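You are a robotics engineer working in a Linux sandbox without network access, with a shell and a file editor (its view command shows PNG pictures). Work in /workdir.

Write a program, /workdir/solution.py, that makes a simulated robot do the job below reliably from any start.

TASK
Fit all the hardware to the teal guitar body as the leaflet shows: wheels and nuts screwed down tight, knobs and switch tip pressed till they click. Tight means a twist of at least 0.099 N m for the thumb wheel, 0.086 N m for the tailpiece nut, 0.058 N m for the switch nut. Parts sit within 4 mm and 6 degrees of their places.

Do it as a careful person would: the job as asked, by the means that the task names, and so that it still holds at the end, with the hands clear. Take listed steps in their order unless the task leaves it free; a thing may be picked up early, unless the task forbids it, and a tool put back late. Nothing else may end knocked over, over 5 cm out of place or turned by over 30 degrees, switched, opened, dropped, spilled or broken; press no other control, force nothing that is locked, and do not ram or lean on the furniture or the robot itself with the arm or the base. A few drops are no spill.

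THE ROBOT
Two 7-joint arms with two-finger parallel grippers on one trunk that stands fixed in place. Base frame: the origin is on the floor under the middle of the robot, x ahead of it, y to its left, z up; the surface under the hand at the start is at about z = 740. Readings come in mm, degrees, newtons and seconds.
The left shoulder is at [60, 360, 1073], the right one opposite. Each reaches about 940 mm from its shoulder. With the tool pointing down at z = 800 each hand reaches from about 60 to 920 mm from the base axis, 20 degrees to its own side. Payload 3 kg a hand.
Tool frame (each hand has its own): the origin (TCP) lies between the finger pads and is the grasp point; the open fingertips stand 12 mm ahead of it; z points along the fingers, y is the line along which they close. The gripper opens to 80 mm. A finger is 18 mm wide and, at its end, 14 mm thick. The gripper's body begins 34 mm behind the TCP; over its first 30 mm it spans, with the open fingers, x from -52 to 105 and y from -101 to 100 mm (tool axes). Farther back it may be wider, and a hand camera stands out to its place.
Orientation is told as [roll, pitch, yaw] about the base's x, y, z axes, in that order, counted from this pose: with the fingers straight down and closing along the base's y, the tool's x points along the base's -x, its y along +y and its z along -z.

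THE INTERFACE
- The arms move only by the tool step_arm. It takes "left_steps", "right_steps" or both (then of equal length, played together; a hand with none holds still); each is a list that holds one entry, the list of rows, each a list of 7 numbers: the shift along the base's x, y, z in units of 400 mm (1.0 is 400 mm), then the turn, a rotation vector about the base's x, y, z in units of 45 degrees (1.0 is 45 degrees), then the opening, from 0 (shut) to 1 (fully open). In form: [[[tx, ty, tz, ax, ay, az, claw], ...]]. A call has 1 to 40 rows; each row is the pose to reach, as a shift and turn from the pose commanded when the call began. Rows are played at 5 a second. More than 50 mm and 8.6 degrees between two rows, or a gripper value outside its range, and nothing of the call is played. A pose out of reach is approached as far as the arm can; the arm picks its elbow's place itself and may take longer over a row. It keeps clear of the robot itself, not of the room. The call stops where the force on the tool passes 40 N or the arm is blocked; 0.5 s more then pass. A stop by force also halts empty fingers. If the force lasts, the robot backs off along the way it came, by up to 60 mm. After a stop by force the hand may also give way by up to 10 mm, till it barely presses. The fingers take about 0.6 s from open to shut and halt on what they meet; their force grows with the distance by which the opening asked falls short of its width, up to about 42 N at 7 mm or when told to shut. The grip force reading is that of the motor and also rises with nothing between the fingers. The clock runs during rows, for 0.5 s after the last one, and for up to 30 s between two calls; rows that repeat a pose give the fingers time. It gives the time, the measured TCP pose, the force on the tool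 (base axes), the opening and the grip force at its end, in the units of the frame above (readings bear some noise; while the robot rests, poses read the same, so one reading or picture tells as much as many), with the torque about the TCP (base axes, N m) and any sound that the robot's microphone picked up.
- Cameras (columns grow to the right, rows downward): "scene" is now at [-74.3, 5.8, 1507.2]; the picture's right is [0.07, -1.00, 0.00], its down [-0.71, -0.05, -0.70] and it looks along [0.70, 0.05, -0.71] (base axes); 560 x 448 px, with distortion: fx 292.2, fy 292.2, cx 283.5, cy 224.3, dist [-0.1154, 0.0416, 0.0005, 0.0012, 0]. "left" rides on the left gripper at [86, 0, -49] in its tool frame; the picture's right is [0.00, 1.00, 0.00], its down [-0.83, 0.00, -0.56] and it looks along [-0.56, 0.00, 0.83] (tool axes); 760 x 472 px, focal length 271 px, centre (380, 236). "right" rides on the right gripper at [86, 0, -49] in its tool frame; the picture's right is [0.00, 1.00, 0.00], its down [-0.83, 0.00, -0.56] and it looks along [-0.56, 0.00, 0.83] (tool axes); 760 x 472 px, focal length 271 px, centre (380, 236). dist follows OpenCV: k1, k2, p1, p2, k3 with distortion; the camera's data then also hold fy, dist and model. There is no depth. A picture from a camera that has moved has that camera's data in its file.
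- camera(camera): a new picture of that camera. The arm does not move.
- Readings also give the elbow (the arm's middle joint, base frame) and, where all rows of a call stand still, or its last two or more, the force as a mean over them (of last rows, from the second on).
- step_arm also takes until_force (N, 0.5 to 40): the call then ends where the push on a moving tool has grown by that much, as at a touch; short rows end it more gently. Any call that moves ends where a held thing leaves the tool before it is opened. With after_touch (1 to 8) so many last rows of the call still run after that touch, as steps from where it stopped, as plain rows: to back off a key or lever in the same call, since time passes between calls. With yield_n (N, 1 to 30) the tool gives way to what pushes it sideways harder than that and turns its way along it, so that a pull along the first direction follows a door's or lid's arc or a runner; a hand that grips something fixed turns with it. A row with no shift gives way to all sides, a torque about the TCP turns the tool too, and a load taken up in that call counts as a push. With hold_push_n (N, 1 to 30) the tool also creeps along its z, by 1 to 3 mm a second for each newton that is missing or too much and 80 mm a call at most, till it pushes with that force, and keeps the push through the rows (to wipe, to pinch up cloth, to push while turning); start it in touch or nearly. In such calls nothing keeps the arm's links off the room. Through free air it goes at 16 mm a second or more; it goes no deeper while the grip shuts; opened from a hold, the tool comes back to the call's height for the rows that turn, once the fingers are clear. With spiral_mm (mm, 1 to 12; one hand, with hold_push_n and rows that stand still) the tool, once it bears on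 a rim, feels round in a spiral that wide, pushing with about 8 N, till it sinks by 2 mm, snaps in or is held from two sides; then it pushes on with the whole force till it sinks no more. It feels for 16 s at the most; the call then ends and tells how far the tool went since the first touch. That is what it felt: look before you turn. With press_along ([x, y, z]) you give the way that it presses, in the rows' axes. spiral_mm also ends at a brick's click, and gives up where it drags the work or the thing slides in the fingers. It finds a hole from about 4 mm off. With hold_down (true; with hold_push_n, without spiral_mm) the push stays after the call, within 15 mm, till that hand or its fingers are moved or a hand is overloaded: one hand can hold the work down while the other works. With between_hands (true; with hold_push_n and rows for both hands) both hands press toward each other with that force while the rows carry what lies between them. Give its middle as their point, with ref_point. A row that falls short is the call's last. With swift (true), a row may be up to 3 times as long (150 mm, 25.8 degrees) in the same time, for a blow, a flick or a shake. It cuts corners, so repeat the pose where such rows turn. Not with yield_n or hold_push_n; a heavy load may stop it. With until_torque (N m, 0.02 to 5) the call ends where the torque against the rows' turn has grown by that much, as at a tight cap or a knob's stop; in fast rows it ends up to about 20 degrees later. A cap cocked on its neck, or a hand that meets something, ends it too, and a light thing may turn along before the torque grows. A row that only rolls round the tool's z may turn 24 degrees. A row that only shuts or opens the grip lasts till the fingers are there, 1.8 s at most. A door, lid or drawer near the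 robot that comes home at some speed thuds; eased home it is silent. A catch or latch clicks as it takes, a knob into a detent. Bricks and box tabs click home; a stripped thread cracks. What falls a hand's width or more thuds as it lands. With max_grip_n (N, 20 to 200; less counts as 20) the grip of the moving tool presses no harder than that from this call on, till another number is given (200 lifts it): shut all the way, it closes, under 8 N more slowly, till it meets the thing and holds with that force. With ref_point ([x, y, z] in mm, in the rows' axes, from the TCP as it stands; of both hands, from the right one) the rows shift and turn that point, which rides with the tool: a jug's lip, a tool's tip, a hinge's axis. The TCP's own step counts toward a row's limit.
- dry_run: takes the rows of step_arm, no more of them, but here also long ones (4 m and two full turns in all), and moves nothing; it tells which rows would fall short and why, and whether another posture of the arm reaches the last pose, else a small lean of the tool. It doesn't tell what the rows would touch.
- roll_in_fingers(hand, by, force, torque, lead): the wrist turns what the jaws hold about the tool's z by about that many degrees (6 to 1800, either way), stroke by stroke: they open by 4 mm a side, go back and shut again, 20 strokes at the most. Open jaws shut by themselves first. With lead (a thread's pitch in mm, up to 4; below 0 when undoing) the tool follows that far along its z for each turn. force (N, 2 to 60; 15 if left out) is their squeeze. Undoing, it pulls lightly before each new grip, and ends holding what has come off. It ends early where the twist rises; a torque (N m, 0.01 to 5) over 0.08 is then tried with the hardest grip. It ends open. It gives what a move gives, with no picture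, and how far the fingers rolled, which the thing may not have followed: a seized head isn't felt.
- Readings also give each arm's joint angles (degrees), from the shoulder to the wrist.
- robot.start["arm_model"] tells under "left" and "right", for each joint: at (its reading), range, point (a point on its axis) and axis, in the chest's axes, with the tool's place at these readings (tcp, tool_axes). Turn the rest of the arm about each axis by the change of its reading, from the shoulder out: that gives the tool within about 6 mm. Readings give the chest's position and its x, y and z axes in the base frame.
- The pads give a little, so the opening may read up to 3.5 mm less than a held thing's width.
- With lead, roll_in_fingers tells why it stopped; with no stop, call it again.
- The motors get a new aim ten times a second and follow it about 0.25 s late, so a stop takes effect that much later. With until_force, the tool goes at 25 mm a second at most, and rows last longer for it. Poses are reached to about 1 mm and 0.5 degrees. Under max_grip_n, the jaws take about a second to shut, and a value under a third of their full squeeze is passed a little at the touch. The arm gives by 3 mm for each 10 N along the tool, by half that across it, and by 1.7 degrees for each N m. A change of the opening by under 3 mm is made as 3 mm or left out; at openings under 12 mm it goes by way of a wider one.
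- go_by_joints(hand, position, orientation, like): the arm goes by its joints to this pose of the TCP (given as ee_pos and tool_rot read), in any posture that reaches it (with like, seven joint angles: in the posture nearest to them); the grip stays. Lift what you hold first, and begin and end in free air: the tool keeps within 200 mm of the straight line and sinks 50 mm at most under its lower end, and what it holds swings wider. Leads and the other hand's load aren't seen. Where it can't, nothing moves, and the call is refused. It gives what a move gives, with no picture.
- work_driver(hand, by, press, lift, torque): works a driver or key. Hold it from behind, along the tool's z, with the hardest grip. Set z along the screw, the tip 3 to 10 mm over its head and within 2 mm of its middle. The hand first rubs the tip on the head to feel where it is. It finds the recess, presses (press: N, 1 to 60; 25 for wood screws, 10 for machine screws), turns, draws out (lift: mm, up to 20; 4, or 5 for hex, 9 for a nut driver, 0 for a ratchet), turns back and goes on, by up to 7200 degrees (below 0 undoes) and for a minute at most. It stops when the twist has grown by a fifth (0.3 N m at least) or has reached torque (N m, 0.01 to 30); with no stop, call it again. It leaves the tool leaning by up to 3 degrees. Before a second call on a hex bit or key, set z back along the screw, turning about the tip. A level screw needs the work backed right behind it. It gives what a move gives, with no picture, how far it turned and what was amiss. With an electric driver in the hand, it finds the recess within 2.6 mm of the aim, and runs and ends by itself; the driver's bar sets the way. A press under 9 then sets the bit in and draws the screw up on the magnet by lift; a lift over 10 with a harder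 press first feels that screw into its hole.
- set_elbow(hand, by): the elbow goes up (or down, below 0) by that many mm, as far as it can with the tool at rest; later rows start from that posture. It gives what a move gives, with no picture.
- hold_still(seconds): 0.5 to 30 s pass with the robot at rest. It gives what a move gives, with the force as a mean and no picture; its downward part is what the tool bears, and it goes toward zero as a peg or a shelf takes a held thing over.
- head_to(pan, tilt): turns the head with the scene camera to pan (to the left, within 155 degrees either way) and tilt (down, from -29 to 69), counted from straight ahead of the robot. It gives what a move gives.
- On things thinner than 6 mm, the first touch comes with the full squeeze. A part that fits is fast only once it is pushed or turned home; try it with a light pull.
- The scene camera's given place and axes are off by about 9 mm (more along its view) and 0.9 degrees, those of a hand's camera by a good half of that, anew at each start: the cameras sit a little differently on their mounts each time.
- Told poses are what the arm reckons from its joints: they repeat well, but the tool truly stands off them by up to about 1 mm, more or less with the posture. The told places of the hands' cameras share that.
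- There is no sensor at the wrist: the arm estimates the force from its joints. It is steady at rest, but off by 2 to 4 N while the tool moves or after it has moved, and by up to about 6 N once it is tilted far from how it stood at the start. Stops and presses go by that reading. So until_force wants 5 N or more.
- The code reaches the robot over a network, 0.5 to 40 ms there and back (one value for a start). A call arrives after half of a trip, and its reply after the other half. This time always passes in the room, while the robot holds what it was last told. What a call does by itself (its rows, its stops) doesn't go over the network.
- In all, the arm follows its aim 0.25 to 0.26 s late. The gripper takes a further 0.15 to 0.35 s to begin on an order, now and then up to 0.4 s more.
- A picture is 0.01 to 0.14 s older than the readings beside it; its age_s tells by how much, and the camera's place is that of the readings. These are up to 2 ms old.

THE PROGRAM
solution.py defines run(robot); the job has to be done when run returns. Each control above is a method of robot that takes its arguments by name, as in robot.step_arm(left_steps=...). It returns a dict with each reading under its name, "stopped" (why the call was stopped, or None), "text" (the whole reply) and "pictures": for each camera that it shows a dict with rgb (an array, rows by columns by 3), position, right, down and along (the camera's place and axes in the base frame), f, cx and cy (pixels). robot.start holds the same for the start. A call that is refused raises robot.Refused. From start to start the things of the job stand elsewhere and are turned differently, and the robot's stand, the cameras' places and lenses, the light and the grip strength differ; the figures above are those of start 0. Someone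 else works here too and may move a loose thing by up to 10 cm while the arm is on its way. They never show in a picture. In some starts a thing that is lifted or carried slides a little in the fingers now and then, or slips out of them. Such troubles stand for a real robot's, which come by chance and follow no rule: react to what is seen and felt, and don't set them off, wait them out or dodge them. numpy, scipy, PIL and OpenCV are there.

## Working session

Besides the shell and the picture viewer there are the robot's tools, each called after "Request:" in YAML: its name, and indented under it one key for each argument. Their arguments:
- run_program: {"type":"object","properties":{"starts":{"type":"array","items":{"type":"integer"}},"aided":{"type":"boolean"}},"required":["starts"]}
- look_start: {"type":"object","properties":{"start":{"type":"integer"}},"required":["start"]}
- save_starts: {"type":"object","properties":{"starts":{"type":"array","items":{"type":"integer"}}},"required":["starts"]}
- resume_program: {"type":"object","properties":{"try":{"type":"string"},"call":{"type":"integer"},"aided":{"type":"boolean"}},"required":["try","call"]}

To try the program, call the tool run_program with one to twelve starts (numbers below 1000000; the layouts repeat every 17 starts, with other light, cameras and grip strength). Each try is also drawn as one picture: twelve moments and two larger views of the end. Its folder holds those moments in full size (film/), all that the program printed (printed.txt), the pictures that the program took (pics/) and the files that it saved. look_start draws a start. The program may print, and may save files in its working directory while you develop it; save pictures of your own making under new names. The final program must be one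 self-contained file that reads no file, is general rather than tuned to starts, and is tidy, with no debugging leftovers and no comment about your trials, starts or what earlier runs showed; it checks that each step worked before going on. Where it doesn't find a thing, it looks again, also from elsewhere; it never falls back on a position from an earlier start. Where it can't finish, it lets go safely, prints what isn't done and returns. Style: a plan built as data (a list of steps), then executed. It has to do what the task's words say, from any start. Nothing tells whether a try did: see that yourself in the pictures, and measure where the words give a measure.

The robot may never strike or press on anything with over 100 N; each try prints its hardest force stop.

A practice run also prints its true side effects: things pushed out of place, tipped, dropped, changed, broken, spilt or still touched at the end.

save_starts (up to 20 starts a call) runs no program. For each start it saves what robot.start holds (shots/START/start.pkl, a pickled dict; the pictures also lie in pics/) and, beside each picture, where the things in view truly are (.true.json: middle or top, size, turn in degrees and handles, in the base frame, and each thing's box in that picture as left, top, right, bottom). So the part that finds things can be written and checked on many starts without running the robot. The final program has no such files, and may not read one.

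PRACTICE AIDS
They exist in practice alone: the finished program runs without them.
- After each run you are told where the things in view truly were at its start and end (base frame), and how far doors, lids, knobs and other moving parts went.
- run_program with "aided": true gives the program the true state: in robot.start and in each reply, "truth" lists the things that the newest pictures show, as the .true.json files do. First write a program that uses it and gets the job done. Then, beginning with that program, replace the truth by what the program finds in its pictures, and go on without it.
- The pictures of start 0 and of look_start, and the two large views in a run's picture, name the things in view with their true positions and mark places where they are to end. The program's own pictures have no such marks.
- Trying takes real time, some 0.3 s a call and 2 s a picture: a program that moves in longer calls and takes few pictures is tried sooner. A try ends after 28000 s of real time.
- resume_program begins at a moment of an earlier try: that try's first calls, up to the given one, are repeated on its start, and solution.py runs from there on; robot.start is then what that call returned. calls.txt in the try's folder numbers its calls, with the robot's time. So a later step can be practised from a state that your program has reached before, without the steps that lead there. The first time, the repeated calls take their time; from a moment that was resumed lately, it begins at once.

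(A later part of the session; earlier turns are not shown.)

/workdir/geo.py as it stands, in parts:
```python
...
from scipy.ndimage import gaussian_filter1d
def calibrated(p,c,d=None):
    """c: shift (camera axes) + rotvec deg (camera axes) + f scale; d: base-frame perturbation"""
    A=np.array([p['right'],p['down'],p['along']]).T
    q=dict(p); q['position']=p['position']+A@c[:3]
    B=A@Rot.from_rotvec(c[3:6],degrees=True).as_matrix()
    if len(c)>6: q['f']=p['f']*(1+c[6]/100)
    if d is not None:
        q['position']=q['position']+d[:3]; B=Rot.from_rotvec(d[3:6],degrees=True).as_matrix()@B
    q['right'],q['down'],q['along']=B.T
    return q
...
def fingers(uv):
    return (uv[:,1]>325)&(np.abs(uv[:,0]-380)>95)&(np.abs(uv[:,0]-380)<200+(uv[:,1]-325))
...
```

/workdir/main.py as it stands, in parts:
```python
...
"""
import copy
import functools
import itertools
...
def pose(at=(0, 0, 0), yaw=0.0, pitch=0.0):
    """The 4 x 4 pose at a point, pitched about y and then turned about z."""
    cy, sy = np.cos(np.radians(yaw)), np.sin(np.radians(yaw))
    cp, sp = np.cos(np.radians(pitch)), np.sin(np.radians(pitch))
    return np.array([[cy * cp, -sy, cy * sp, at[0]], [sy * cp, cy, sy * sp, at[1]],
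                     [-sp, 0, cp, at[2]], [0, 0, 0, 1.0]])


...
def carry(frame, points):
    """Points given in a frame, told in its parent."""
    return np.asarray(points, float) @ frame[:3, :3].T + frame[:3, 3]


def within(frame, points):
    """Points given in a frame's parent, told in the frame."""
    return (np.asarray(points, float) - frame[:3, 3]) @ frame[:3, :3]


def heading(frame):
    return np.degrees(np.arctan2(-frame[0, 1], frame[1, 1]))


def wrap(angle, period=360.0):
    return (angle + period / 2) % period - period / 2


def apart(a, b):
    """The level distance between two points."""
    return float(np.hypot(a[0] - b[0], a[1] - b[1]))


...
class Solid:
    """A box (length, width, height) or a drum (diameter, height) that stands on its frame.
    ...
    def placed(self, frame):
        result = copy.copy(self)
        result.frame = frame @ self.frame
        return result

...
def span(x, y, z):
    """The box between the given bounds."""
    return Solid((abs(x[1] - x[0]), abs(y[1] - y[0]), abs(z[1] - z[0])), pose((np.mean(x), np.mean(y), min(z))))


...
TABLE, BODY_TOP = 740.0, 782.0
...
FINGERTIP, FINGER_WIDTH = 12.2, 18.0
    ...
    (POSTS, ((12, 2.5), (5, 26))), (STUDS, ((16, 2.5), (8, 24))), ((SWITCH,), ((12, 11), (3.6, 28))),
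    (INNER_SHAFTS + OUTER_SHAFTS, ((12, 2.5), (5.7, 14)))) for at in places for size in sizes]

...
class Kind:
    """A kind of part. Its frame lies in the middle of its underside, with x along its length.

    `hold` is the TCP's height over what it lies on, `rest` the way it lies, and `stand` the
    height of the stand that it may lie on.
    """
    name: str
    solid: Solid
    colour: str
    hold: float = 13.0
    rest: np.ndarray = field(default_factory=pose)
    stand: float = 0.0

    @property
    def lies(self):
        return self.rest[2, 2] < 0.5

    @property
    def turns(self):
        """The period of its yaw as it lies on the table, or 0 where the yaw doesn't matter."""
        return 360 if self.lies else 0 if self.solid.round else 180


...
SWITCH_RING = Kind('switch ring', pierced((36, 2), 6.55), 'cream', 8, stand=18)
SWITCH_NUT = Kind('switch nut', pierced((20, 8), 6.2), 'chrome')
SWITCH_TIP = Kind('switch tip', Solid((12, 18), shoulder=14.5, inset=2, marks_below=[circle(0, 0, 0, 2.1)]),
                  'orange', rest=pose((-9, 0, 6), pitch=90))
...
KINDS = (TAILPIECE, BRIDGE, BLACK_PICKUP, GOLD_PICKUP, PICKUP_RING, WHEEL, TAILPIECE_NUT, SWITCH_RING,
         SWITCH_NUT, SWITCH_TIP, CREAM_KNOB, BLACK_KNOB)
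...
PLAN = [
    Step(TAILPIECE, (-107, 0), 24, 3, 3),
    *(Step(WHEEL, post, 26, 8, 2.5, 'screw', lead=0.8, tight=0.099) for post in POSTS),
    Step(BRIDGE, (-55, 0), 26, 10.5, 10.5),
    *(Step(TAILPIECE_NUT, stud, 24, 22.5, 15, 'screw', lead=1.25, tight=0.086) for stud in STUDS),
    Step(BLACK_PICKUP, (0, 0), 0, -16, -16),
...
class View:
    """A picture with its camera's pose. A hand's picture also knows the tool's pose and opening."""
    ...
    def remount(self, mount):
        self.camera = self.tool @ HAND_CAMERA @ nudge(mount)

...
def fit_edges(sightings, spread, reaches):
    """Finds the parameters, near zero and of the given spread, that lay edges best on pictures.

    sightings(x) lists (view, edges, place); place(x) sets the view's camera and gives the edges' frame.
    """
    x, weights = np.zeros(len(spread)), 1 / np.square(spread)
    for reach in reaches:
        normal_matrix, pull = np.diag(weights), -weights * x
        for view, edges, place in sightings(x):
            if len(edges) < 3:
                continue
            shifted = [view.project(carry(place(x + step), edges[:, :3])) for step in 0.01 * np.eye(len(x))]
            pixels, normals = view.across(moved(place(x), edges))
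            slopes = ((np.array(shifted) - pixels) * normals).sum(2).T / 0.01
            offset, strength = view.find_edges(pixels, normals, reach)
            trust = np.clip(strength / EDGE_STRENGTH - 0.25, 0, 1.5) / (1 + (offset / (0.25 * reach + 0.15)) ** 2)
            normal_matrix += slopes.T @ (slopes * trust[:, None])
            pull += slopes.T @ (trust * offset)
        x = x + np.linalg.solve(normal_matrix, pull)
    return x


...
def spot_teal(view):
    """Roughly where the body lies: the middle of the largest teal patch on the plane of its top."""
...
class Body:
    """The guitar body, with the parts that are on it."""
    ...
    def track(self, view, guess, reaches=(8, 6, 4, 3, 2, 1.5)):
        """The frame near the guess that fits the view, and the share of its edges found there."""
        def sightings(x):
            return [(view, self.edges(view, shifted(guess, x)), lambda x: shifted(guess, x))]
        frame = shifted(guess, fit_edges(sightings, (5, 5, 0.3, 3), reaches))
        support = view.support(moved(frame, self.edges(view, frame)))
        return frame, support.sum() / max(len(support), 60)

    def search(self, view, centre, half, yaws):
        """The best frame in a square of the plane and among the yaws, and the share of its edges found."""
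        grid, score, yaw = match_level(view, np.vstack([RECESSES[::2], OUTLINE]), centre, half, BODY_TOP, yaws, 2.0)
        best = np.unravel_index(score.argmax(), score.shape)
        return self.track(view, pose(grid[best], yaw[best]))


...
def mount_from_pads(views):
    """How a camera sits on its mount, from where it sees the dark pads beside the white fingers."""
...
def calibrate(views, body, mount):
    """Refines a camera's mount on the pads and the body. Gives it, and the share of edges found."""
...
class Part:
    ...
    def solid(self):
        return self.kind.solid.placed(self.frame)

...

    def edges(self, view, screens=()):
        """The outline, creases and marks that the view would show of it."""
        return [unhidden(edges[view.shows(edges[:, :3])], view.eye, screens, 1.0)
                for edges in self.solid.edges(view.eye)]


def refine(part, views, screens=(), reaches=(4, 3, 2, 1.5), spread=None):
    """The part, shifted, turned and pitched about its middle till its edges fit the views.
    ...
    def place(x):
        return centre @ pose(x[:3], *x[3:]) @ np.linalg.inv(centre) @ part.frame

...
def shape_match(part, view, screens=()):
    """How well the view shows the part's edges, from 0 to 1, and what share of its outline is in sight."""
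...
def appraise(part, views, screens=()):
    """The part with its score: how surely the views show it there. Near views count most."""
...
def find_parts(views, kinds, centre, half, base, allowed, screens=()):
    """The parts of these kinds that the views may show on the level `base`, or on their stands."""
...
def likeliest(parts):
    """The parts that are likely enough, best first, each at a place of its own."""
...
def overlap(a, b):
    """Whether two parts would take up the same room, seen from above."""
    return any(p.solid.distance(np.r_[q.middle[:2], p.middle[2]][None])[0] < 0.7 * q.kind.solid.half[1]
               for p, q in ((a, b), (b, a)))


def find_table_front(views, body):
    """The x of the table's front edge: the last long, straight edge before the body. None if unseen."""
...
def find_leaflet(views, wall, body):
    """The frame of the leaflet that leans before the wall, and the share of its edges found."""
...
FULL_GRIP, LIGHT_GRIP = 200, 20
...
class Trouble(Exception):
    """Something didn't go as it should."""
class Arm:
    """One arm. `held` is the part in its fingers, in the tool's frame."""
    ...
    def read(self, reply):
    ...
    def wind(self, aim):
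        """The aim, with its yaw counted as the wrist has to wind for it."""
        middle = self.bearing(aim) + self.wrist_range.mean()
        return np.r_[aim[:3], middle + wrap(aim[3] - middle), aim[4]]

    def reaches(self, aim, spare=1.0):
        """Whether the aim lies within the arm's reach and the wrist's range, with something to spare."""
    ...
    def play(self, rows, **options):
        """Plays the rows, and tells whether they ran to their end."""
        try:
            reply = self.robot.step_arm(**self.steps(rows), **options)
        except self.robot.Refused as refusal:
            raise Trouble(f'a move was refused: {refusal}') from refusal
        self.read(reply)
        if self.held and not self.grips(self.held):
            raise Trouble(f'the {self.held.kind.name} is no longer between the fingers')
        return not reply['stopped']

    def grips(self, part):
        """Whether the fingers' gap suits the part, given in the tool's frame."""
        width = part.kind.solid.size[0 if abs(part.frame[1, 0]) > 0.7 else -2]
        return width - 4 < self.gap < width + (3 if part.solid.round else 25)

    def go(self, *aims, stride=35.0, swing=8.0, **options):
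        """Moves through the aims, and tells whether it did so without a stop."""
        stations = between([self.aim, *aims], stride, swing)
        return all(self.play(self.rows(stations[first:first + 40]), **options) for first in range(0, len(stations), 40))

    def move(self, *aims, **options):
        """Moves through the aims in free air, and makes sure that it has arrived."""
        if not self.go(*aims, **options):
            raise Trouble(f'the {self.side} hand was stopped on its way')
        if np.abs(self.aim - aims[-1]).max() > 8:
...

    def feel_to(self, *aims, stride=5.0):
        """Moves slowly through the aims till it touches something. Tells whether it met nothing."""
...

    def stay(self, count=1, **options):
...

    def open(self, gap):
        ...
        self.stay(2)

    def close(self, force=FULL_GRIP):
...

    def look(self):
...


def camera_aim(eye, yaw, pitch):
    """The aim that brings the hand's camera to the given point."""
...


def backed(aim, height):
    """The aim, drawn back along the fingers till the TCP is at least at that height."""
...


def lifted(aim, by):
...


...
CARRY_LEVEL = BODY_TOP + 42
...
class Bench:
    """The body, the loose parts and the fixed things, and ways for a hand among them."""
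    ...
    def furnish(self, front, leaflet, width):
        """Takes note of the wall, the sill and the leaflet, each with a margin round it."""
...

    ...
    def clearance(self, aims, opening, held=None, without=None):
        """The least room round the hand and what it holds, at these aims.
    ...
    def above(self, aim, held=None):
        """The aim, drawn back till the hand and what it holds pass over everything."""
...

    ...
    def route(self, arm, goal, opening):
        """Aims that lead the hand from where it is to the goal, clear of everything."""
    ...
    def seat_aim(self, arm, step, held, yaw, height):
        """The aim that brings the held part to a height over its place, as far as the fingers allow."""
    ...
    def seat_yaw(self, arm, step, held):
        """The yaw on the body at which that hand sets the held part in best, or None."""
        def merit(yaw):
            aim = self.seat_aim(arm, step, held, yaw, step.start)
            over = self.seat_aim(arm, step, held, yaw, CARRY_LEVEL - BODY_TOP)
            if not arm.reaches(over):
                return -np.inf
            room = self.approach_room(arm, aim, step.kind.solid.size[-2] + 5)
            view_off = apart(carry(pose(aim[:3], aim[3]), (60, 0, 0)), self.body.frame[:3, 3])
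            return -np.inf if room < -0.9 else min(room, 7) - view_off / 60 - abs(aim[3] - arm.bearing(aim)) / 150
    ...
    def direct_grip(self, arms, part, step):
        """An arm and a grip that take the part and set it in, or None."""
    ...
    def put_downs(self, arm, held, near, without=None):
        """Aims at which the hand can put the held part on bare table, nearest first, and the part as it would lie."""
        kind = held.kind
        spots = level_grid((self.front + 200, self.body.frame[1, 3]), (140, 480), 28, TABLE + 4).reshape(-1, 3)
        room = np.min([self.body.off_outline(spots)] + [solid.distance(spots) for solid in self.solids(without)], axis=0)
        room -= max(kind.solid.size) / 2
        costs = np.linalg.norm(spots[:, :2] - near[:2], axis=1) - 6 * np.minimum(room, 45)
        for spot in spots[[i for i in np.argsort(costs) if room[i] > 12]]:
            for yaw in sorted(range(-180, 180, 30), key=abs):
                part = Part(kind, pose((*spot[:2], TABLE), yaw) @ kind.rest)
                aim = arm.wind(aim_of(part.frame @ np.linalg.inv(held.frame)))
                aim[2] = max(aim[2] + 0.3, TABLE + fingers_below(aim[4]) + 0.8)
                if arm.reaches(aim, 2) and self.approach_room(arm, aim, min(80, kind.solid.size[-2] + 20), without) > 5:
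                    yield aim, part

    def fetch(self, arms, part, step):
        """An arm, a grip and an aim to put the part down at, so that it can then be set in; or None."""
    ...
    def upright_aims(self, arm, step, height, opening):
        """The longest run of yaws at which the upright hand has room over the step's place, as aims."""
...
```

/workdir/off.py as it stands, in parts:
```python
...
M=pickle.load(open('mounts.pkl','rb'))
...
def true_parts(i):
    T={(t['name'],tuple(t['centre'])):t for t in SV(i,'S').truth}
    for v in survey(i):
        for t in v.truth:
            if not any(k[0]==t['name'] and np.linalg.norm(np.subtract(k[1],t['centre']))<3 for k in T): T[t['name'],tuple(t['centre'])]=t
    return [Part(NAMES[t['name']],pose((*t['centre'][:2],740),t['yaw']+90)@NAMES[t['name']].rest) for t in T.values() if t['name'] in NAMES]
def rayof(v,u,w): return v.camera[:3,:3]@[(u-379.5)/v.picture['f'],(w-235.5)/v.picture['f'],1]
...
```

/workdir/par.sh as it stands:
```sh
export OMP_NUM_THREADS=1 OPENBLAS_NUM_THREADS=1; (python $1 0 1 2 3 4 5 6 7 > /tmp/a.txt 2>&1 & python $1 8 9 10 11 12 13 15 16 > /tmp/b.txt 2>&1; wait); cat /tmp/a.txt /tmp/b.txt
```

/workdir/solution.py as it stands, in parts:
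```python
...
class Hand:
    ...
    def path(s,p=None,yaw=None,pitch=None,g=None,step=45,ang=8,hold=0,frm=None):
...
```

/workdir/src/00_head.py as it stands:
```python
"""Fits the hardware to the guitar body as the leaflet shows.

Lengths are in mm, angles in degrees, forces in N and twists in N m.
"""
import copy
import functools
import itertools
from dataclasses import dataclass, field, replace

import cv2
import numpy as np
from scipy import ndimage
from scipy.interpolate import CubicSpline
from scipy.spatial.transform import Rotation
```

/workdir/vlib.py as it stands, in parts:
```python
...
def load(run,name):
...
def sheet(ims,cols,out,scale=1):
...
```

```bash
cd /workdir; python - <<'E'
def sub(path, old, new, count=1):
    s=open(path).read(); assert old in s, (path, old); open(path,'w').write(s.replace(old,new,count))
sub('src/45_parts.py','''    def edges(self, view, screens=()):''','''    @property
    def width(self):
        """Its size along the y of the frame that it is given in: between the fingers, for a held part."""
        return self.kind.solid.size[0 if abs(self.frame[1, 0]) > 0.7 else -2]

    def edges(self, view, screens=()):''')
sub('src/50_arm.py','''        if self.held and not self.grips(self.held):
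            raise Trouble(f'the {self.held.kind.name} is no longer between the fingers')
        return not reply['stopped']

    def grips(self, part):
        """Whether the fingers' gap suits the part, given in the tool's frame."""
        width = part.kind.solid.size[0 if abs(part.frame[1, 0]) > 0.7 else -2]
        return width - 4 < self.gap < width + (3 if part.solid.round else 25)
''','''        if self.held and self.gap < 3:
            name, self.held = self.held.kind.name, None
            raise Trouble(f'the {name} has left the fingers')
        return not reply['stopped']

    def spans(self, width, skewed=False):
        """Whether the shut fingers have a thing of that width between them."""
        return width - 4 < self.gap < width + (40 if skewed else 1.5)
''')
sub('src/60_bench.py','step.kind.solid.size[-2] + 5)','held.width + 5)')
sub('src/60_bench.py','min(80, kind.solid.size[-2] + 20)','min(80, held.width + 20)')
E
cat > src/70_job.py <<'E'
# ---------------------------------------------------------------------------------------------
# The job
# ---------------------------------------------------------------------------------------------

TRIES = 6


class Job:
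    def __init__(self, robot):
        self.robot, self.bench = robot, Bench()
        self.arms = [Arm(robot, 'left'), Arm(robot, 'right')]
        self.arm = self.arms[0]
        self.to_do = list(PLAN)

    # Getting about

    def arms_near(self, point):
        return sorted(self.arms, key=lambda arm: apart(arm.shoulder, point))

    def withdraw(self, arm):
        """Draws the hand up from among the things."""
        top = self.bench.above(arm.aim, arm.held)
        if top[2] > arm.aim[2] + 2:
            arm.go(top, stride=20)

    def park(self, arm):
        if np.abs(arm.aim - arm.rest).max() > 10:
            self.withdraw(arm)
            arm.move(*self.bench.route(arm, arm.rest, arm.gap))

    def travel(self, arm, goal, opening=None):
        """Parks the other arm and takes this hand to the goal."""
        self.park(self.arms[arm is self.arms[0]])
        self.arm = arm
        self.withdraw(arm)
        arm.opening = arm.opening if opening is None else opening
        arm.move(*self.bench.route(arm, goal, arm.gap if opening is None else opening))

    def look_from(self, eye, pitch, yaw=0.0, opening=80, arm=None):
        """A view from that point, or from as near to it as the hand has room and reach."""
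        arm = arm or self.arms_near(eye)[0]
        wanted = camera_aim(eye, yaw, pitch)
        for aim in np.linspace(wanted, (450, 300 * arm.sign, *wanted[2:]), 15):
            if arm.reaches(aim, 0.5) and self.bench.clearance([aim], opening) > 15:
                break
        self.travel(arm, aim, opening)
        return arm.look()

    # Looking

    def spot_body(self):
        """Roughly where the body lies, as the scene camera sees it with the arms out of the way."""
        for arm in self.arms:
            self.park(arm)
        for pan, tilt in ((0, 50), (30, 45), (-30, 45), (0, 65)):
            self.robot.head_to(pan=pan, tilt=tilt)
            centre = spot_teal(View(self.robot.camera(camera='scene')['pictures']['scene']))
            if centre is not None:
                return centre
        raise Trouble('the guitar body is not in sight')

    def calibrate_camera(self, arm):
        """Finds the body, and how this hand's camera sits on its mount. Gives a view of the body."""
        for height in (190, 170, 210):
            centre = self.spot_body() if self.bench.body is None or height != 190 else self.bench.body.frame[:3, 3]
            views = [self.look_from(carry(pose(centre, yaw), (-85, 0, height)), 0, yaw, opening, arm)
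                     for yaw, opening in ((0, 80), (-90 * arm.sign, 24))]
            mount, body = mount_from_pads(views), Body(None)
            views[0].remount(mount)
            body.frame, _ = body.search(views[0], centre[:2], 90, range(0, 360, 3))
            mount, share = calibrate(views, body, mount)
            note('calibrated', arm.side, mount, share, body.frame[:3, 3], heading(body.frame))
            if share > 0.68:
                arm.mount, self.bench.body = mount, body
                return views[0]
        raise Trouble(f"the {arm.side} camera doesn't show the guitar body clearly")

    def survey(self):
        """Finds the body, the table, the leaflet and the loose parts."""
        bench = self.bench
        middle = [self.calibrate_camera(arm) for arm in self.arms]
        x, y = bench.body.frame[:2, 3]
        sides = {sign: [self.look_from((x + dx, y + sign * dy, z), pitch) for dx, dy, z, pitch in
                        ((-140, 140, 1010, 25), (-75, 350, 1070, 20))] for sign in (-1, 1)}
        front = find_table_front([views[1] for views in sides.values()], bench.body)
        front = front or find_table_front([self.look_from((x - 170, y + dy, 1030), 20) for dy in (300, -300)], bench.body)
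        if front is None:
            raise Trouble("the table's edge is not in sight")
        leaflet, share = find_leaflet(middle + [views[1] for views in sides.values()], front + 600, bench.body)
        note('room', front, leaflet[:2, 3], heading(leaflet), share)
        if share > 0.5:
            bench.furnish(front, leaflet, 420)
        else:
            bench.furnish(front, pose((front + 365, y, TABLE)), 700)
        for sign in (1, -1):
            sides[sign].append(self.look_from((x + 75, y + sign * 350, 1020), 0))
            self.take_stock(sides[sign], (front + 295, y + sign * 290), (295, 290))

    def take_stock(self, views, centre, half, base=TABLE):
        """Brings the list of loose parts up to date within a patch of the table or of the body's top."""
        bench = self.bench
        allowed, screens = (bench.on_table, bench.screens) if base == TABLE else (bench.on_body, bench.body.solids)
        kinds = [kind for kind in KINDS if any(step.kind is kind for step in self.to_do)]
        known = [appraise(part, views, screens) if (np.abs(part.middle[:2] - centre) < half).all()
                 and allowed(part.middle) else part for part in bench.loose]
        bench.note_parts(likeliest(known + list(find_parts(views, kinds, centre, half, base, allowed, screens))))
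        note('stock', [(part.kind.name, *part.middle.round().tolist(), round(part.score, 2)) for part in bench.loose])

    def look_round(self, point):
        """Takes stock of the table round a point, from two sides."""
        views = [self.look_from((point[0] + dx, point[1] + dy, z), pitch)
                 for dx, dy, z, pitch in ((-110, 50, 980, 10), (-20, -50, 970, 25))]
        self.take_stock(views, point[:2], (150, 170))

    def find(self, kind):
        """The likeliest loose part of a kind. Where none is known, the table and the body are searched."""
        def candidates(least):
            return [part for part in self.bench.loose if part.kind is kind and part.score > least]
        centre = self.bench.body.frame[:3, 3]
        patches = [np.array([self.bench.front + dx, centre[1] + side * dy]) for side in (1, -1)
                   for dx, dy in ((130, 400), (400, 400), (400, 140), (130, 140))]
        for patch in patches[::-1] if kind.solid.round else patches:
            if not candidates(0.45):
                self.look_round(patch)
        if not candidates(0.45):
            self.look_over_body()
        if not candidates(0):
            raise Trouble(f'no {kind.name} is in sight')
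        return max(candidates(0), key=lambda part: part.score)

    def look_over_body(self):
        """Finds the body anew, wherever it has gone, and any loose part that lies on it."""
        body = self.bench.body
        for yaw, height in ((0, 190), (45, 220), (-45, 220)):
            view = self.look_from(carry(pose(body.frame[:3, 3], yaw), (-70, 0, height)), 10, yaw)
            frame, share = body.track(view, body.frame)
            if share < 0.6:
                frame, share = body.search(view, body.frame[:2, 3], 130, heading(body.frame) + np.arange(-60, 61, 3))
            note('body anew', frame[:3, 3], heading(frame), share)
            if share > 0.55:
                body.frame = frame
                self.take_stock([view], frame[:2, 3], (200, 200), BODY_TOP)
                return
        raise Trouble('the guitar body is not where it was')

    def track_body(self, view):
        """Follows the body's small shifts in a close view."""
        body = self.bench.body
        frame, share = body.track(view, pose((*body.frame[:2, 3], BODY_TOP), heading(body.frame)))
        note('track', frame[:3, 3], heading(frame), share)
        if share < 0.5:
            raise Trouble('the guitar body is not where it was')
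        body.frame = frame

    def inspect(self, arm, part):
        """Looks closely at a loose part. Gives it as it really is and lies, or None if it is gone."""
        view, kind = arm.look(), part.kind
        guesses = [Part(other, part.frame) for other in KINDS if other.turns == kind.turns
                   and np.allclose(other.solid.half[:2], kind.solid.half[:2], rtol=0.3)]
        if kind.lies:
            guesses.append(Part(kind, pose(part.middle, 180) @ pose(-part.middle) @ part.frame))
        guesses = [appraise(refine(guess, [view], reaches=(7, 5, 3, 2, 1.5)), [view]) for guess in guesses]
        best = max(guesses, key=lambda guess: guess.score)
        note('inspect', kind.name, best.middle, best.middle - part.middle, [(g.kind.name, round(g.score, 2)) for g in guesses])
        seen = [best] if best.score > 0.4 else []
        self.bench.note_parts([other for other in self.bench.loose if other is not part] + seen)
        return best if seen else None

    def height_in_place(self, arm, step, heights):
        """The height at which the view shows the step's part at its place, near one of these; or None."""
        view, body = arm.look(), self.bench.body
        screens = [solid.placed(body.frame) for other, solid in body.parts.items() if other is not step]
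        screens.append(span((-200, 200), (-150, 150), (-40, -1.5)).placed(body.frame))
        body.parts[step] = step.kind.solid.placed(step.frame(heights[0]))
        try:
            self.track_body(view)
        finally:
            del body.parts[step]
        fits = [refine(Part(step.kind, body.frame @ step.frame(height)), [view], screens, (4, 3, 2, 1.5),
                       (0.7, 0.7, 1.5, 0.7, 0.7)) for height in heights]
        match, fit = max(((shape_match(fit, view, screens)[0], fit) for fit in fits), key=lambda pair: pair[0])
        x, y, height = within(body.frame, fit.frame[:3, 3])
        note('in place', step.kind.name, round(match, 2), np.array([x - step.place[0], y - step.place[1], height]))
        return height if match > 0.4 and apart((x, y), step.place) < 2.5 else None

    # Handling

    def pick_up(self, step):
        """Gets a part for the step into a hand that can set it in, moving it to a better spot if need be."""
        bench = self.bench
        for _ in range(TRIES):
            part = self.find(step.kind)
            arms = self.arms_near(part.middle)
            direct = bench.direct_grip(arms, part, step)
            way = (*direct, None) if direct else bench.fetch(arms, part, step)
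            if way is None:
                part.score = min(part.score, 0.4)
                self.look_round(part.middle)
                continue
            arm, grip, put_down = way
            note('way', step.kind.name, part.middle, arm.side, grip, put_down)
            aim = arm.wind(grip.aim(part))
            self.travel(arm, bench.above(aim), grip.opening(part))
            if not arm.feel_to(backed(aim, aim[2] + 42)):
                raise Trouble(f'something stands in the way to the {step.kind.name}')
            seen = self.inspect(arm, part)
            if seen is None:
                self.look_round(part.middle)
            elif (seen.kind is part.kind and apart(seen.middle, part.middle) < 6
                  and abs(wrap(heading(seen.frame) - heading(part.frame))) < 15):
                self.take(arm, seen, grip)
                if put_down is None:
                    return arm
                self.put_down(arm, put_down)
        raise Trouble(f'the {step.kind.name} could not be picked up')

    def take(self, arm, part, grip):
        """Lowers the open hand round the part, shuts it and lifts."""
        aim = arm.wind(grip.aim(part))
        if not arm.feel_to(backed(aim, aim[2] + 35), aim) and arm.aim[2] > aim[2] + 1.5:
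            raise Trouble(f'the fingers met something beside the {part.kind.name}')
        held = grip.held(part, arm.aim)
        arm.close()
        note('took', part.kind.name, arm.aim - aim, arm.gap)
        self.bench.loose.remove(part)
        if not arm.spans(held.width, skewed=bool(grip.skew)):
            arm.open(grip.opening(part))
            raise Trouble(f'the fingers did not get hold of the {part.kind.name}')
        arm.held = held
        arm.move(lifted(aim, 12), self.bench.above(lifted(aim, 12), held), stride=15)

    def put_down(self, arm, aim):
        """Puts the held part down at the aim, and notes where it lies."""
        held = arm.held
        self.travel(arm, self.bench.above(lifted(aim, 12), held))
        arm.feel_to(lifted(aim, 12), aim)
        if arm.aim[2] > aim[2] + 12:
            self.bench.stands = self.bench.stands + [Solid((30, 20), pose((*aim[:2], TABLE)))]
            raise Trouble('something lies where a part was to be put down')
        frame = arm.tool @ held.frame @ np.linalg.inv(held.kind.rest)
        arm.open(arm.gap + 14)
        self.withdraw(arm)
        self.bench.loose.append(Part(held.kind, pose((*frame[:2, 3], TABLE), heading(frame)) @ held.kind.rest))
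        self.look_round(frame[:3, 3])

    def check_hold(self, arm, view):
        """Corrects how the part sits in the fingers. Tells whether it sits well enough to be set in."""
        fit = refine(Part(arm.held.kind, view.tool @ arm.held.frame), [view], (), (8, 6, 4, 3, 2, 1.5),
                     (1.5, 1.5, 1.0, 0.5, 2))
        match, _ = shape_match(fit, view)
        seen = Part(fit.kind, np.linalg.inv(view.tool) @ fit.frame)
        note('hold', round(match, 2), seen.middle - arm.held.middle,
             Rotation.from_matrix(seen.frame[:3, :3] @ arm.held.frame[:3, :3].T).as_rotvec(degrees=True), arm.gap)
        if match > 0.4:
            arm.held = Part(fit.kind, pose((seen.middle - arm.held.middle) * (1, 0, 1)) @ arm.held.frame)
        view.blinds += [fit.solid]
        return match > 0.4

    def set_in(self, arm, step):
        """Sets the held part in at its place and lets go of it."""
        bench = self.bench
        yaw = bench.seat_yaw(arm, step, arm.held)
        if yaw is None:
            raise Trouble(f'there is no room to set the {step.kind.name} in')

        def aim(height):
            return bench.seat_aim(arm, step, arm.held, yaw, height)

        def depth():
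            return within(bench.body.frame, carry(arm.tool, arm.held.frame[:3, 3]))[2]
        for _ in range(3):
            over = aim(CARRY_LEVEL - BODY_TOP)
            self.travel(arm, np.r_[over[:4], max(over[4], 0)])
            view = arm.look()
            self.check_hold(arm, view)
            self.track_body(view)
            over = aim(CARRY_LEVEL - BODY_TOP)
            arm.move(over)
            sank = arm.feel_to(aim(step.entry + 3)) and arm.feel_to(aim(step.start), stride=2)
            note('lowered', sank, depth(), arm.aim - aim(step.start), arm.push)
            if depth() > step.entry - 3:
                arm.stay(10, hold_push_n=8, spiral_mm=3, press_along=[0, 0, -1])
                note('spiral', depth(), arm.aim - aim(step.start), arm.push)
            if arm.aim[2] - aim(step.start)[2] < max(2.5, 0.4 * (step.entry - step.start)):
                arm.open(arm.gap + 6)
                arm.go(lifted(arm.aim, 12), bench.above(lifted(arm.aim, 12)), stride=15)
                return
            arm.go(over, stride=15)
        raise Trouble(f'the {step.kind.name} does not go in')

    def hand_over_place(self, step, height, opening):
        """Brings an upright hand over the step's place. Gives the arm and the aims that it has room for."""
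        choices = [(arm, self.bench.upright_aims(arm, step, height, opening)) for arm in self.arms]
        arm, aims = max(choices, key=lambda choice: min(len(choice[1]), 15) + 0.5 * (choice[0] is self.arm))
        if not aims:
            raise Trouble(f'no hand has room over the {step.kind.name}')
        centre = self.bench.body.frame[:3, 3]
        facing = min(aims, key=lambda aim: apart(carry(pose(aim[:3], aim[3]), (60, 0, 0)), centre)
                     + (0.3 * abs(aim[3] - arm.aim[3]) if arm is self.arm else 0))
        self.travel(arm, self.bench.above(facing), opening)
        return arm, aims

    def screw(self, step):
        """Turns the part down, stroke by stroke, till the twist is well over what counts as tight."""
        width, height = step.kind.solid.size[0], max(step.seat + 12, FINGERTIP + 2.5)
        arm, aims = self.hand_over_place(step, height, width + 8)
        if self.height_in_place(arm, step, (step.start, step.seat)) is None:
            raise Trouble(f'the {step.kind.name} is not on its thread')
        at = carry(self.bench.body.frame, (*step.place, height))
        first, last = aims[-1][3], aims[0][3]
        arm.move(np.r_[at[:2], arm.aim[2], first, 0], swing=8)
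        if not arm.feel_to(np.r_[at, first, 0]):
            raise Trouble(f'the fingers met something beside the {step.kind.name}')
        turned, force = 0.0, LIGHT_GRIP
        while turned < 2 * 360 * (step.start - step.seat) / step.lead:
            arm.move(np.r_[at, arm.aim[3], 0], np.r_[at, first, 0], swing=23)
            arm.close(force)
            if not arm.spans(width):
                raise Trouble(f'the fingers did not get hold of the {step.kind.name}')
            start = arm.aim
            arm.go(start - (0, 0, step.lead * (first - last) / 360, start[3] - last, 0), swing=23, until_torque=0.2)
            arm.stay(2)
            twist, turned = arm.twist, turned + max(30, start[3] - arm.aim[3])
            gap, push = arm.gap, arm.push
            arm.open(width + 8)
            note('stroke', round(turned), round(twist - arm.twist, 3), twist, gap, push, arm.aim[:3] - at)
            if twist - arm.twist > 1.4 * step.tight:
                self.withdraw(arm)
                return
        raise Trouble(f'the {step.kind.name} does not come tight')

    def press(self, step):
        """Presses on the part with the shut fingers, harder and harder, till it clicks."""
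        top = step.start + step.kind.solid.height + FINGERTIP
        arm, _ = self.hand_over_place(step, top, 50)
        height = self.height_in_place(arm, step, (step.start, step.start + 4))
        if height is None:
            raise Trouble(f'the {step.kind.name} is not on its shaft')
        at = carry(self.bench.body.frame, (*step.place, top))
        arm.move(np.r_[at[:2], max(arm.aim[2], at[2] + 14), arm.aim[3:]])
        arm.close(LIGHT_GRIP)
        arm.feel_to(np.r_[at[:2], at[2] - 6, arm.aim[3:]], stride=2)
        for _ in range(25):
            note('press', arm.aim[2] - at[2], arm.push, arm.clicked)
            if arm.clicked or arm.push > 37 or not arm.go(lifted(arm.aim, -1.5)):
                break
        arm.go(np.r_[at[:2], at[2] + 20, arm.aim[3:]], stride=15)
        if not arm.clicked:
            raise Trouble(f'the {step.kind.name} did not click')

    def is_in(self, step, heights):
        """Looks whether the step's part is at its place, at about one of these heights."""
        arm, aims = self.hand_over_place(step, 35, 80)
        for aim in (None, aims[len(aims) // 4], aims[3 * len(aims) // 4]):
            if aim is not None:
                self.travel(arm, self.bench.above(aim))
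            height = self.height_in_place(arm, step, heights)
            if height is not None and min(heights) - 2.5 < height < max(heights) + 2.5:
                return True
        return False

    def carry_out(self, step):
        """Does one step of the plan, and tries again after a trouble."""
        is_on = False
        for _ in range(TRIES):
            try:
                if not is_on:
                    for arm in self.arms:
                        arm.clicked = False
                    self.set_in(self.pick_up(step), step)
                if step.finish != 'rest':
                    getattr(self, step.finish)(step)
                if not self.is_in(step, (step.seat,)):
                    raise Trouble(f'the {step.kind.name} is not seated')
                self.bench.body.parts[step] = step.kind.solid.placed(step.frame(step.seat))
                self.to_do.remove(step)
                return
            except Trouble as trouble:
                print(f'{step.kind.name}: {trouble}; looking again')
                where = self.arm.aim[:3]
                self.let_go()
                self.look_over_body()
                is_on = self.is_in(step, (step.start, step.seat))
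                if not is_on:
                    self.look_round(where)
        raise Trouble(f'the {step.kind.name} could not be fitted')

    def let_go(self):
        """Frees the working hand: a held part goes on the table, anything else stays where it is."""
        arm = self.arm
        if arm.held is None and arm.opening == 0 and arm.gap > 3:
            arm.open(arm.gap + 8)
        self.withdraw(arm)
        for _ in range(3):
            if arm.held:
                with contextlib.suppress(Trouble, StopIteration):
                    self.put_down(arm, next(self.bench.put_downs(arm, arm.held, arm.aim))[0])


def run(robot):
    job = Job(robot)
    try:
        job.survey()
        for step in PLAN:
            job.carry_out(step)
            note('DONE', step.kind.name)
    except Trouble as trouble:
        print(f'Stopping: {trouble}.')
    with contextlib.suppress(Trouble):
        job.let_go()
    for arm in job.arms:
        with contextlib.suppress(Trouble):
            job.park(arm)
    print('Not done: ' + ', '.join(step.kind.name for step in job.to_do) if job.to_do else 'All the hardware is fitted.')
E
python - <<'E'
def sub(path, old, new, count=1):
    s=open(path).read(); assert old in s, (path, old); open(path,'w').write(s.replace(old,new,count))
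sub('/workdir/src/00_head.py','import copy\n','import contextlib\nimport copy\n')
sub('/workdir/src/60_bench.py','''    @property
    def screens(self):''','''    def note_parts(self, parts):
        """Takes these as the loose parts. A part that lies on its stand tells where that is."""
        self.loose = parts
        for part in parts:
            if part.kind.stand and abs(part.frame[2, 3] - TABLE - part.kind.stand) < 2 and part.score > 0.45:
                self.stands = [Solid(size, pose((*part.middle[:2], TABLE))) for size in ((60, 9), (24, 26))]

    @property
    def screens(self):''')
E
cat > debug.py <<'E'


# ---- development only ----
import json as _json, time as _time
np.set_printoptions(precision=1, suppress=True, linewidth=250)
_S = {'t': 0.0, 'n': 0, 'log': None}
def note(*a):
    if _S['log'] is None: _S['log'] = open('log.txt', 'w')
    _S['log'].write(f"[{_S['t']:.0f} #{_S['n']}] " + ' '.join(f'{x:.2f}' if isinstance(x, float) else str(x) for x in a) + '\n'); _S['log'].flush()
class _Robot:
    def __init__(s, r): s.r = r; s.start = r.start; s.Refused = r.Refused
    def __getattr__(s, name):
        def call(**kw):
            out = getattr(s.r, name)(**kw); _S['n'] += 1; _S['t'] = out.get('t', _S['t'])
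            extra = [l for l in out['text'].split('\n') if l.startswith(('heard', 'stopped')) or 'short' in l or 'first touch' in l]
            if extra: note('   >', name, ' / '.join(extra)[:170])
            if out.get('truth'): _S['truth'] = out['truth']
            return out
        return call
_look = Arm.look
def _look2(self):
    import pickle
    v = _look(self); k = _S['k'] = _S.get('k', 0) + 1; job = _S['job']; b = job.bench.body
    cv2.imwrite(f'v{k:03d}.png', np.asarray(v.picture['rgb'])[..., ::-1])
    pickle.dump(dict(pic={a: x for a, x in v.picture.items() if a != 'rgb'}, aim=self.aim, gap=self.gap, mount=self.mount, side=self.side, truth=_S.get('truth'),
                     held=self.held and (self.held.kind.name, self.held.frame), body=b and b.frame, done=len(PLAN) - len(job.to_do)), open(f'v{k:03d}.pkl', 'wb'))
    note('look', k, self.side, self.aim)
    return v
Arm.look = _look2
_init = Job.__init__
def _init2(self, robot): _init(self, robot); _S['job'] = self
Job.__init__ = _init2
_print = print
def print(*a): _print(f"[{_S['t']:.0f}]", *a); note('PRINT', *a)
_run = run
def run(robot):
    t0 = _time.time()
    try: _run(_Robot(robot))
    except Exception:
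        import traceback; print(traceback.format_exc()[-900:])
    note('real', _time.time() - t0)
E
cat > build.sh <<'E'
#!/bin/bash
cd /workdir; cat src/*.py > main.py; cat main.py debug.py > solution.py
E
./build.sh
cat > t10.py <<'E'
# offline planning test on the 16 layouts
from off import *
import main,sys
main.note=lambda *a:None
class Fake:
    Refused=ValueError
    def __init__(s,i): s.start=vlib.start(i)
    def dry_run(s,**k): return {'text':''}
ROOM=pickle.load(open('room.pkl','rb')) if os.path.exists('room.pkl') else {}
def bench_of(i):
    B=Bench(); B.body=Body(M[i,'R'][1]); Vs=survey(i)
    f=f'v/room{i}.pkl'
    if not os.path.exists(f):
        fr=find_table_front(Vs[:2],B.body); L,sh=find_leaflet(Vs[:2]+survey(i,('C0R','C0L')),fr+600,B.body); print('leaf',sh)
        B.furnish(fr,L,420)
        P=likeliest(list(find_parts(survey(i,('AR','BR')),[SWITCH_NUT,SWITCH_TIP],(fr+295,B.body.frame[1,3]-290),(295,290),TABLE,B.on_table,B.screens)))
        pickle.dump((fr,L,[(p.kind.name,p.frame,p.score) for p in P]),open(f,'wb'))
    fr,L,P=pickle.load(open(f,'rb')); B.furnish(fr,L,420)
    T=[p for p in true_parts(i) if p.kind not in (SWITCH_NUT,SWITCH_TIP)]
    for p in T:
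        if p.kind is SWITCH_RING: p.frame[2,3]+=18
    for k in (SWITCH_NUT,SWITCH_TIP):
        c=[Part(k,f,1.0) for n,f,s in P if n==k.name and not any(overlap(Part(k,f),t) for t in T)]
        T+=c[:1]
    B.note_parts(T); return B
if __name__=='__main__':
  for i in map(int,sys.argv[1:]):
    t0=time.time(); B=bench_of(i); R=Fake(i); arms=[Arm(R,'left'),Arm(R,'right')]; out=[]
    for st in PLAN:
        c=[p for p in B.loose if p.kind is st.kind]
        if not c: out.append('none:'+st.kind.name); continue
        p=c[0]; A=sorted(arms,key=lambda a:apart(a.shoulder,p.middle)); t1=time.time()
        d=B.direct_grip(A,p,st); w=(*d,None) if d else B.fetch(A,p,st)
        if w is None: out.append(f'FAIL {st.kind.name} {p.middle[:2]}')
        else:
            a,g,pd=w
            if pd is not None or (g.pitch and not st.kind.lies) or a is not A[0] or g.room<7: out.append(f'{st.kind.name}{p.middle[:2].round()} {a.side[0]} t{g.turn} p{g.pitch} s{g.skew} a{g.along} r{g.room} {None if pd is None else pd.round()} {time.time()-t1:.0f}s')
            a.aim=a.rest.copy(); a.held=None
            try:
                top=B.above(a.wind(g.aim(p))); B.route(a,top,g.opening(p)); a.held=g.held(p,g.aim(p)); a.aim=B.above(lifted(a.wind(g.aim(p)),12),a.held)
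                if pd is None: y=B.seat_yaw(a,st,a.held); B.route(a,B.seat_aim(a,st,a.held,y,42),20)
                else: B.route(a,B.above(lifted(pd,12),a.held),20)
            except Trouble as e: out.append(f'ROUTE {st.kind.name}')
        if st.finish=='screw':
            n=[len(B.upright_aims(a,st,max(st.seat+12,14.7),st.kind.solid.size[0]+8)) for a in arms]
            if max(n)<25: out.append(f'turn {st.kind.name} {n}')
        B.loose.remove(p); B.body.parts[st]=st.kind.solid.placed(st.frame(st.seat))
    print(i,round(time.time()-t0),' | '.join(out),flush=True)
E
sed -i "s/@NAMES\[t\['name'\]\].rest/@NAMES[t['name']].rest/" off.py; ./par.sh t10.py
```

```text
bash: ./par.sh: Permission denied
```

```bash
cd /workdir; chmod +x par.sh; timeout 560 ./par.sh t10.py | grep -v leaf
```

```text
0 18 turn tailpiece nut [4, 4] | turn tailpiece nut [4, 4] | black pickup[929. 378.] l t90 p46 s0 a0 r7 [651. 437. 771.  90.  46.] 0s | FAIL switch nut [ 934.3  -290.38] | turn switch nut [0, 0] | switch tip[ 594. -228.] r t0 p0 s0 a0 r7 [ 567. -235.  753.  150.    0.] 1s
1 14 tailpiece[926. 437.] l t180 p46 s-55 a18 r7 [ 545.  476.  756. -120.   46.] 0s | thumb wheel[ 655. -215.] r t45 p20 s0 a0 r7 None 1s | tailpiece nut[ 694. -296.] r t120 p20 s0 a0 r7 None 1s | turn tailpiece nut [4, 0] | turn tailpiece nut [4, 4] | turn switch nut [0, 0] | switch tip[ 641. -169.] r t180 p0 s0 a0 r7 [ 708. -149.  753.  120.    0.] 0s | FAIL cream knob [ 901. -244.]
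2 17 bridge[739. 208.] l t0 p-20 s-55 a18 r7 [573. 261. 756. -30. -20.] 1s | turn tailpiece nut [4, 4] | turn tailpiece nut [4, 4] | black pickup[352. 410.] l t180 p20 s0 a0 r7 None 0s | turn switch nut [0, 0] | switch tip[ 299. -328.] l t180 p0 s0 a0 r7 [ 312. -210.  753.  -30.    0.] 1s
3 18 thumb wheel[ 352. -336.] l t285 p0 s0 a0 r7 None 0s | bridge[687. 244.] l t0 p0 s40 a0 r7 [584. 261. 753.   0.   0.] 0s | turn tailpiece nut [4, 4] | turn tailpiece nut [4, 4] | black pickup[343. 373.] r t0 p0 s0 a0 r7 None 0s | FAIL switch nut [ 777.46 -346.52] | turn switch nut [0, 0] | switch tip[ 635. -250.] r t180 p-20 s-40 a0 r7 [ 584. -271.  756.   90.  -20.] 1s | cream knob[ 362. -401.] r t285 p20 s0 a0 r7 None 0s
4 16 tailpiece[782. 163.] l t180 p-20 s-20 a0 r7 [ 642.  286.  756. -150.  -20.] 0s | bridge[773. 388.] l t180 p-20 s20 a0 r7 [ 642.  258.  756. -150.  -20.] 0s | turn tailpiece nut [4, 4] | turn tailpiece nut [5, 4] | switch nut[ 652. -318.] r t345 p-20 s0 a0 r7 None 0s | turn switch nut [0, 0]
5 17 thumb wheel[ 279. -168.] l t15 p0 s0 a0 r7 None 0s | turn tailpiece nut [4, 4] | turn tailpiece nut [4, 4] | gold pickup[326. 305.] r t0 p0 s0 a0 r7 None 0s | switch ring[ 359. -366.] l t315 p0 s0 a0 r7 None 0s | turn switch nut [0, 0] | switch tip[ 568. -302.] r t180 p0 s-40 a0 r7 [ 536. -314.  753.   90.    0.] 0s | cream knob[ 295. -384.] l t15 p0 s0 a0 r7 None 0s | cream knob[ 711. -509.] r t150 p-20 s0 a0 r7 None 1s
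6 15 tailpiece[753. 271.] l t0 p-20 s0 a-18 r7 [574. 414. 756.  -0. -20.] 0s | thumb wheel[ 328. -513.] r t240 p20 s0 a0 r7 None 0s | tailpiece nut[ 338. -311.] l t90 p0 s0 a0 r7 None 0s | turn tailpiece nut [4, 4] | turn tailpiece nut [4, 4] | black pickup[322. 393.] l t0 p20 s0 a0 r7 None 0s | turn switch nut [0, 0] | switch tip[ 575. -332.] r t180 p0 s-55 a0 r7 [ 536. -314.  753.   90.    0.] 0s | cream knob[ 286. -203.] l t105 p0 s0 a0 r7 None 0s | black knob[ 345. -368.] l t270 p0 s0 a0 r7 None 0s | black knob[ 673. -420.] r t225 p20 s0 a0 r7 None 0s
7 16 tailpiece[769. 274.] l t0 p0 s0 a-18 r7 [674. 263. 753.  -0.   0.] 0s | turn tailpiece nut [4, 4] | turn tailpiece nut [4, 4] | turn switch nut [0, 0] | switch tip[ 635. -250.] r t180 p0 s0 a0 r7 [ 636. -269.  753.  120.    0.] 0s
8 14 thumb wheel[ 344. -278.] l t270 p0 s0 a0 r7 None 0s | tailpiece nut[ 639. -408.] r t255 p20 s0 a0 r7 None 0s | turn tailpiece nut [4, 4] | tailpiece nut[ 368. -371.] r t75 p20 s0 a0 r7 None 0s | turn tailpiece nut [4, 4] | black pickup[319. 340.] r t180 p0 s0 a0 r7 None 0s | gold pickup[748. 284.] l t180 p-20 s0 a18 r7 [ 580.  235.  771. -150.  -20.] 0s | pickup ring[710. 172.] l t180 p38 s-40 a18 r7 [ 604.  233.  756. -150.   38.] 1s | turn switch nut [0, 0] | switch tip[ 555. -351.] r t180 p0 s0 a0 r7 [ 481. -278.  753.   90.    0.] 0s
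9 15 turn tailpiece nut [4, 4] | turn tailpiece nut [4, 4] | turn switch nut [0, 0] | switch tip[ 625. -477.] r t0 p0 s0 a0 r7 [ 525. -356.  753.  -30.    0.] 2s
10 18 tailpiece[778. 273.] l t0 p20 s0 a0 r7 None 0s | FAIL bridge [799. 171.] | turn tailpiece nut [4, 4] | FAIL tailpiece nut [ 814. -365.] | turn tailpiece nut [4, 4] | turn switch nut [0, 0] | switch tip[ 602. -272.] r t180 p0 s0 a0 r7 [ 607. -240.  753.  120.    0.] 0s
11 18 thumb wheel[ 637. -364.] r t225 p20 s0 a0 r7 None 1s | tailpiece nut[ 594. -238.] r t75 p20 s0 a0 r7 None 1s | turn tailpiece nut [4, 0] | turn tailpiece nut [4, 4] | turn switch nut [0, 0]
12 16 tailpiece[841. 322.] l t180 p-20 s0 a0 r7 None 0s | bridge[828. 236.] l t0 p-20 s-40 a0 r7 [691. 250. 756. -60. -20.] 1s | turn tailpiece nut [4, 4] | turn tailpiece nut [4, 4] | turn switch nut [0, 0] | switch tip[ 684. -413.] r t0 p0 s0 a0 r7 [ 607. -254.  753.  -60.    0.] 0s
13 15 tailpiece nut[ 332. -433.] r t0 p20 s0 a0 r7 None 0s | turn tailpiece nut [4, 4] | turn tailpiece nut [4, 4] | pickup ring[316. 197.] r t180 p0 s0 a0 r7 None 0s | switch ring[ 352. -345.] l t270 p0 s0 a0 r7 None 0s | turn switch nut [0, 0] | switch tip[ 399. -436.] r t180 p0 s0 a0 r7 [ 480. -292.  753.  120.    0.] 1s | cream knob[ 293. -368.] l t45 p0 s0 a0 r7 None 0s | FAIL black knob [ 710. -459.]
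15 15 tailpiece[861. 315.] l t180 p-20 s0 a0 r7 None 0s | bridge[821. 108.] l t0 p-20 s20 a0 r7 [603. 300. 756.   0. -20.] 0s | turn tailpiece nut [5, 4] | turn tailpiece nut [4, 5] | turn switch nut [0, 0] | switch tip[ 501. -394.] r t0 p0 s0 a0 r7 [ 659. -288.  753.  -60.    0.] 0s
16 18 tailpiece[352. 256.] r t180 p0 s0 a0 r7 None 0s | thumb wheel[ 360. -373.] r t165 p20 s0 a0 r7 None 0s | FAIL bridge [770. 138.] | turn tailpiece nut [4, 4] | tailpiece nut[ 308. -297.] l t315 p0 s0 a0 r7 None 0s | turn tailpiece nut [5, 4] | turn switch nut [0, 0] | cream knob[ 317. -228.] l t30 p0 s0 a0 r7 None 0s | black knob[ 723. -418.] r t45 p-20 s0 a0 r7 None 0s
```

```bash
cd /workdir; cat > t11.py <<'E'
from t10 import *
for i in vlib.STARTS:
    B=bench_of(i); fr,L,P=pickle.load(open(f'v/room{i}.pkl','rb'))
    o=[]
    for p in B.loose:
        q=within(L,p.middle)
        if q[0]>-70 and abs(q[1])<330: o.append(f'{p.kind.name} {q[:2].round()} y{wrap(heading(p.frame)-heading(L),180):.0f}')
    print(i,round(fr),L[:2,3].round(),round(heading(L)),o)
ims=[survey(10)[0],survey(10)[1],survey(16)[0],survey(13)[1]]
vlib.sheet([v.picture['rgb'] for v in ims],2,'v/s1.png')
E
python t11.py
```

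```text
0 451 [846. -34.] 2 ['thumb wheel [ -36. -240.] y40', 'switch nut [  79. -260.] y-2']
1 452 [847.  36.] -1 ['cream knob [  58. -279.] y9', 'black knob [ -43. -307.] y-85']
2 252 [ 638. -112.] -2 ['bridge [ 87. 324.] y74', 'thumb wheel [ -52. -218.] y-82', 'switch nut [  35. -301.] y2']
3 300 [681. -59.] 4 ['bridge [ 28. 301.] y18', 'black knob [   9. -290.] y67', 'switch nut [  74. -294.] y-4', 'switch tip [ -61. -187.] y90']
4 302 [ 689. -159.] -1 ['tailpiece [ 86. 324.] y18', 'cream knob [ -66. -226.] y-73', 'switch nut [ -33. -160.] y1']
5 252 [ 641. -111.] 0 ['bridge [ 38. 308.] y54']
6 252 [ 648. -159.] 0 ['black knob [  26. -261.] y50']
7 352 [730. -23.] 0 ['tailpiece [ 38. 297.] y68']
8 253 [ 621. -153.] 0 ['pickup ring [ 92. 325.] y36', 'tailpiece nut [  16. -255.] y22', 'thumb wheel [ -39. -319.] y-32', 'cream knob [  25. -324.] y-6', 'black knob [ -62. -136.] y7', 'switch tip [ -67. -197.] y19']
9 353 [742. -80.] 2 []
10 351 [ 738. -105.] 0 ['bridge [ 61. 276.] y29', 'tailpiece nut [  77. -260.] y67', 'switch nut [ -32. -242.] y0']
11 453 [848. -10.] 0 ['switch tip [ -31. -249.] y86']
12 351 [ 750. -104.] 0 ['cream knob [  -5. -307.] y-78', 'switch tip [ -68. -308.] y68']
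13 252 [ 628. -173.] -2 ['cream knob [ -66. -255.] y-1', 'black knob [  93. -283.] y47', 'switch nut [  42. -324.] y2']
15 403 [ 793. -171.] -2 ['bridge [ 19. 280.] y85']
16 302 [ 685. -159.] 0 ['bridge [ 85. 297.] y64', 'black knob [  39. -259.] y34']
```

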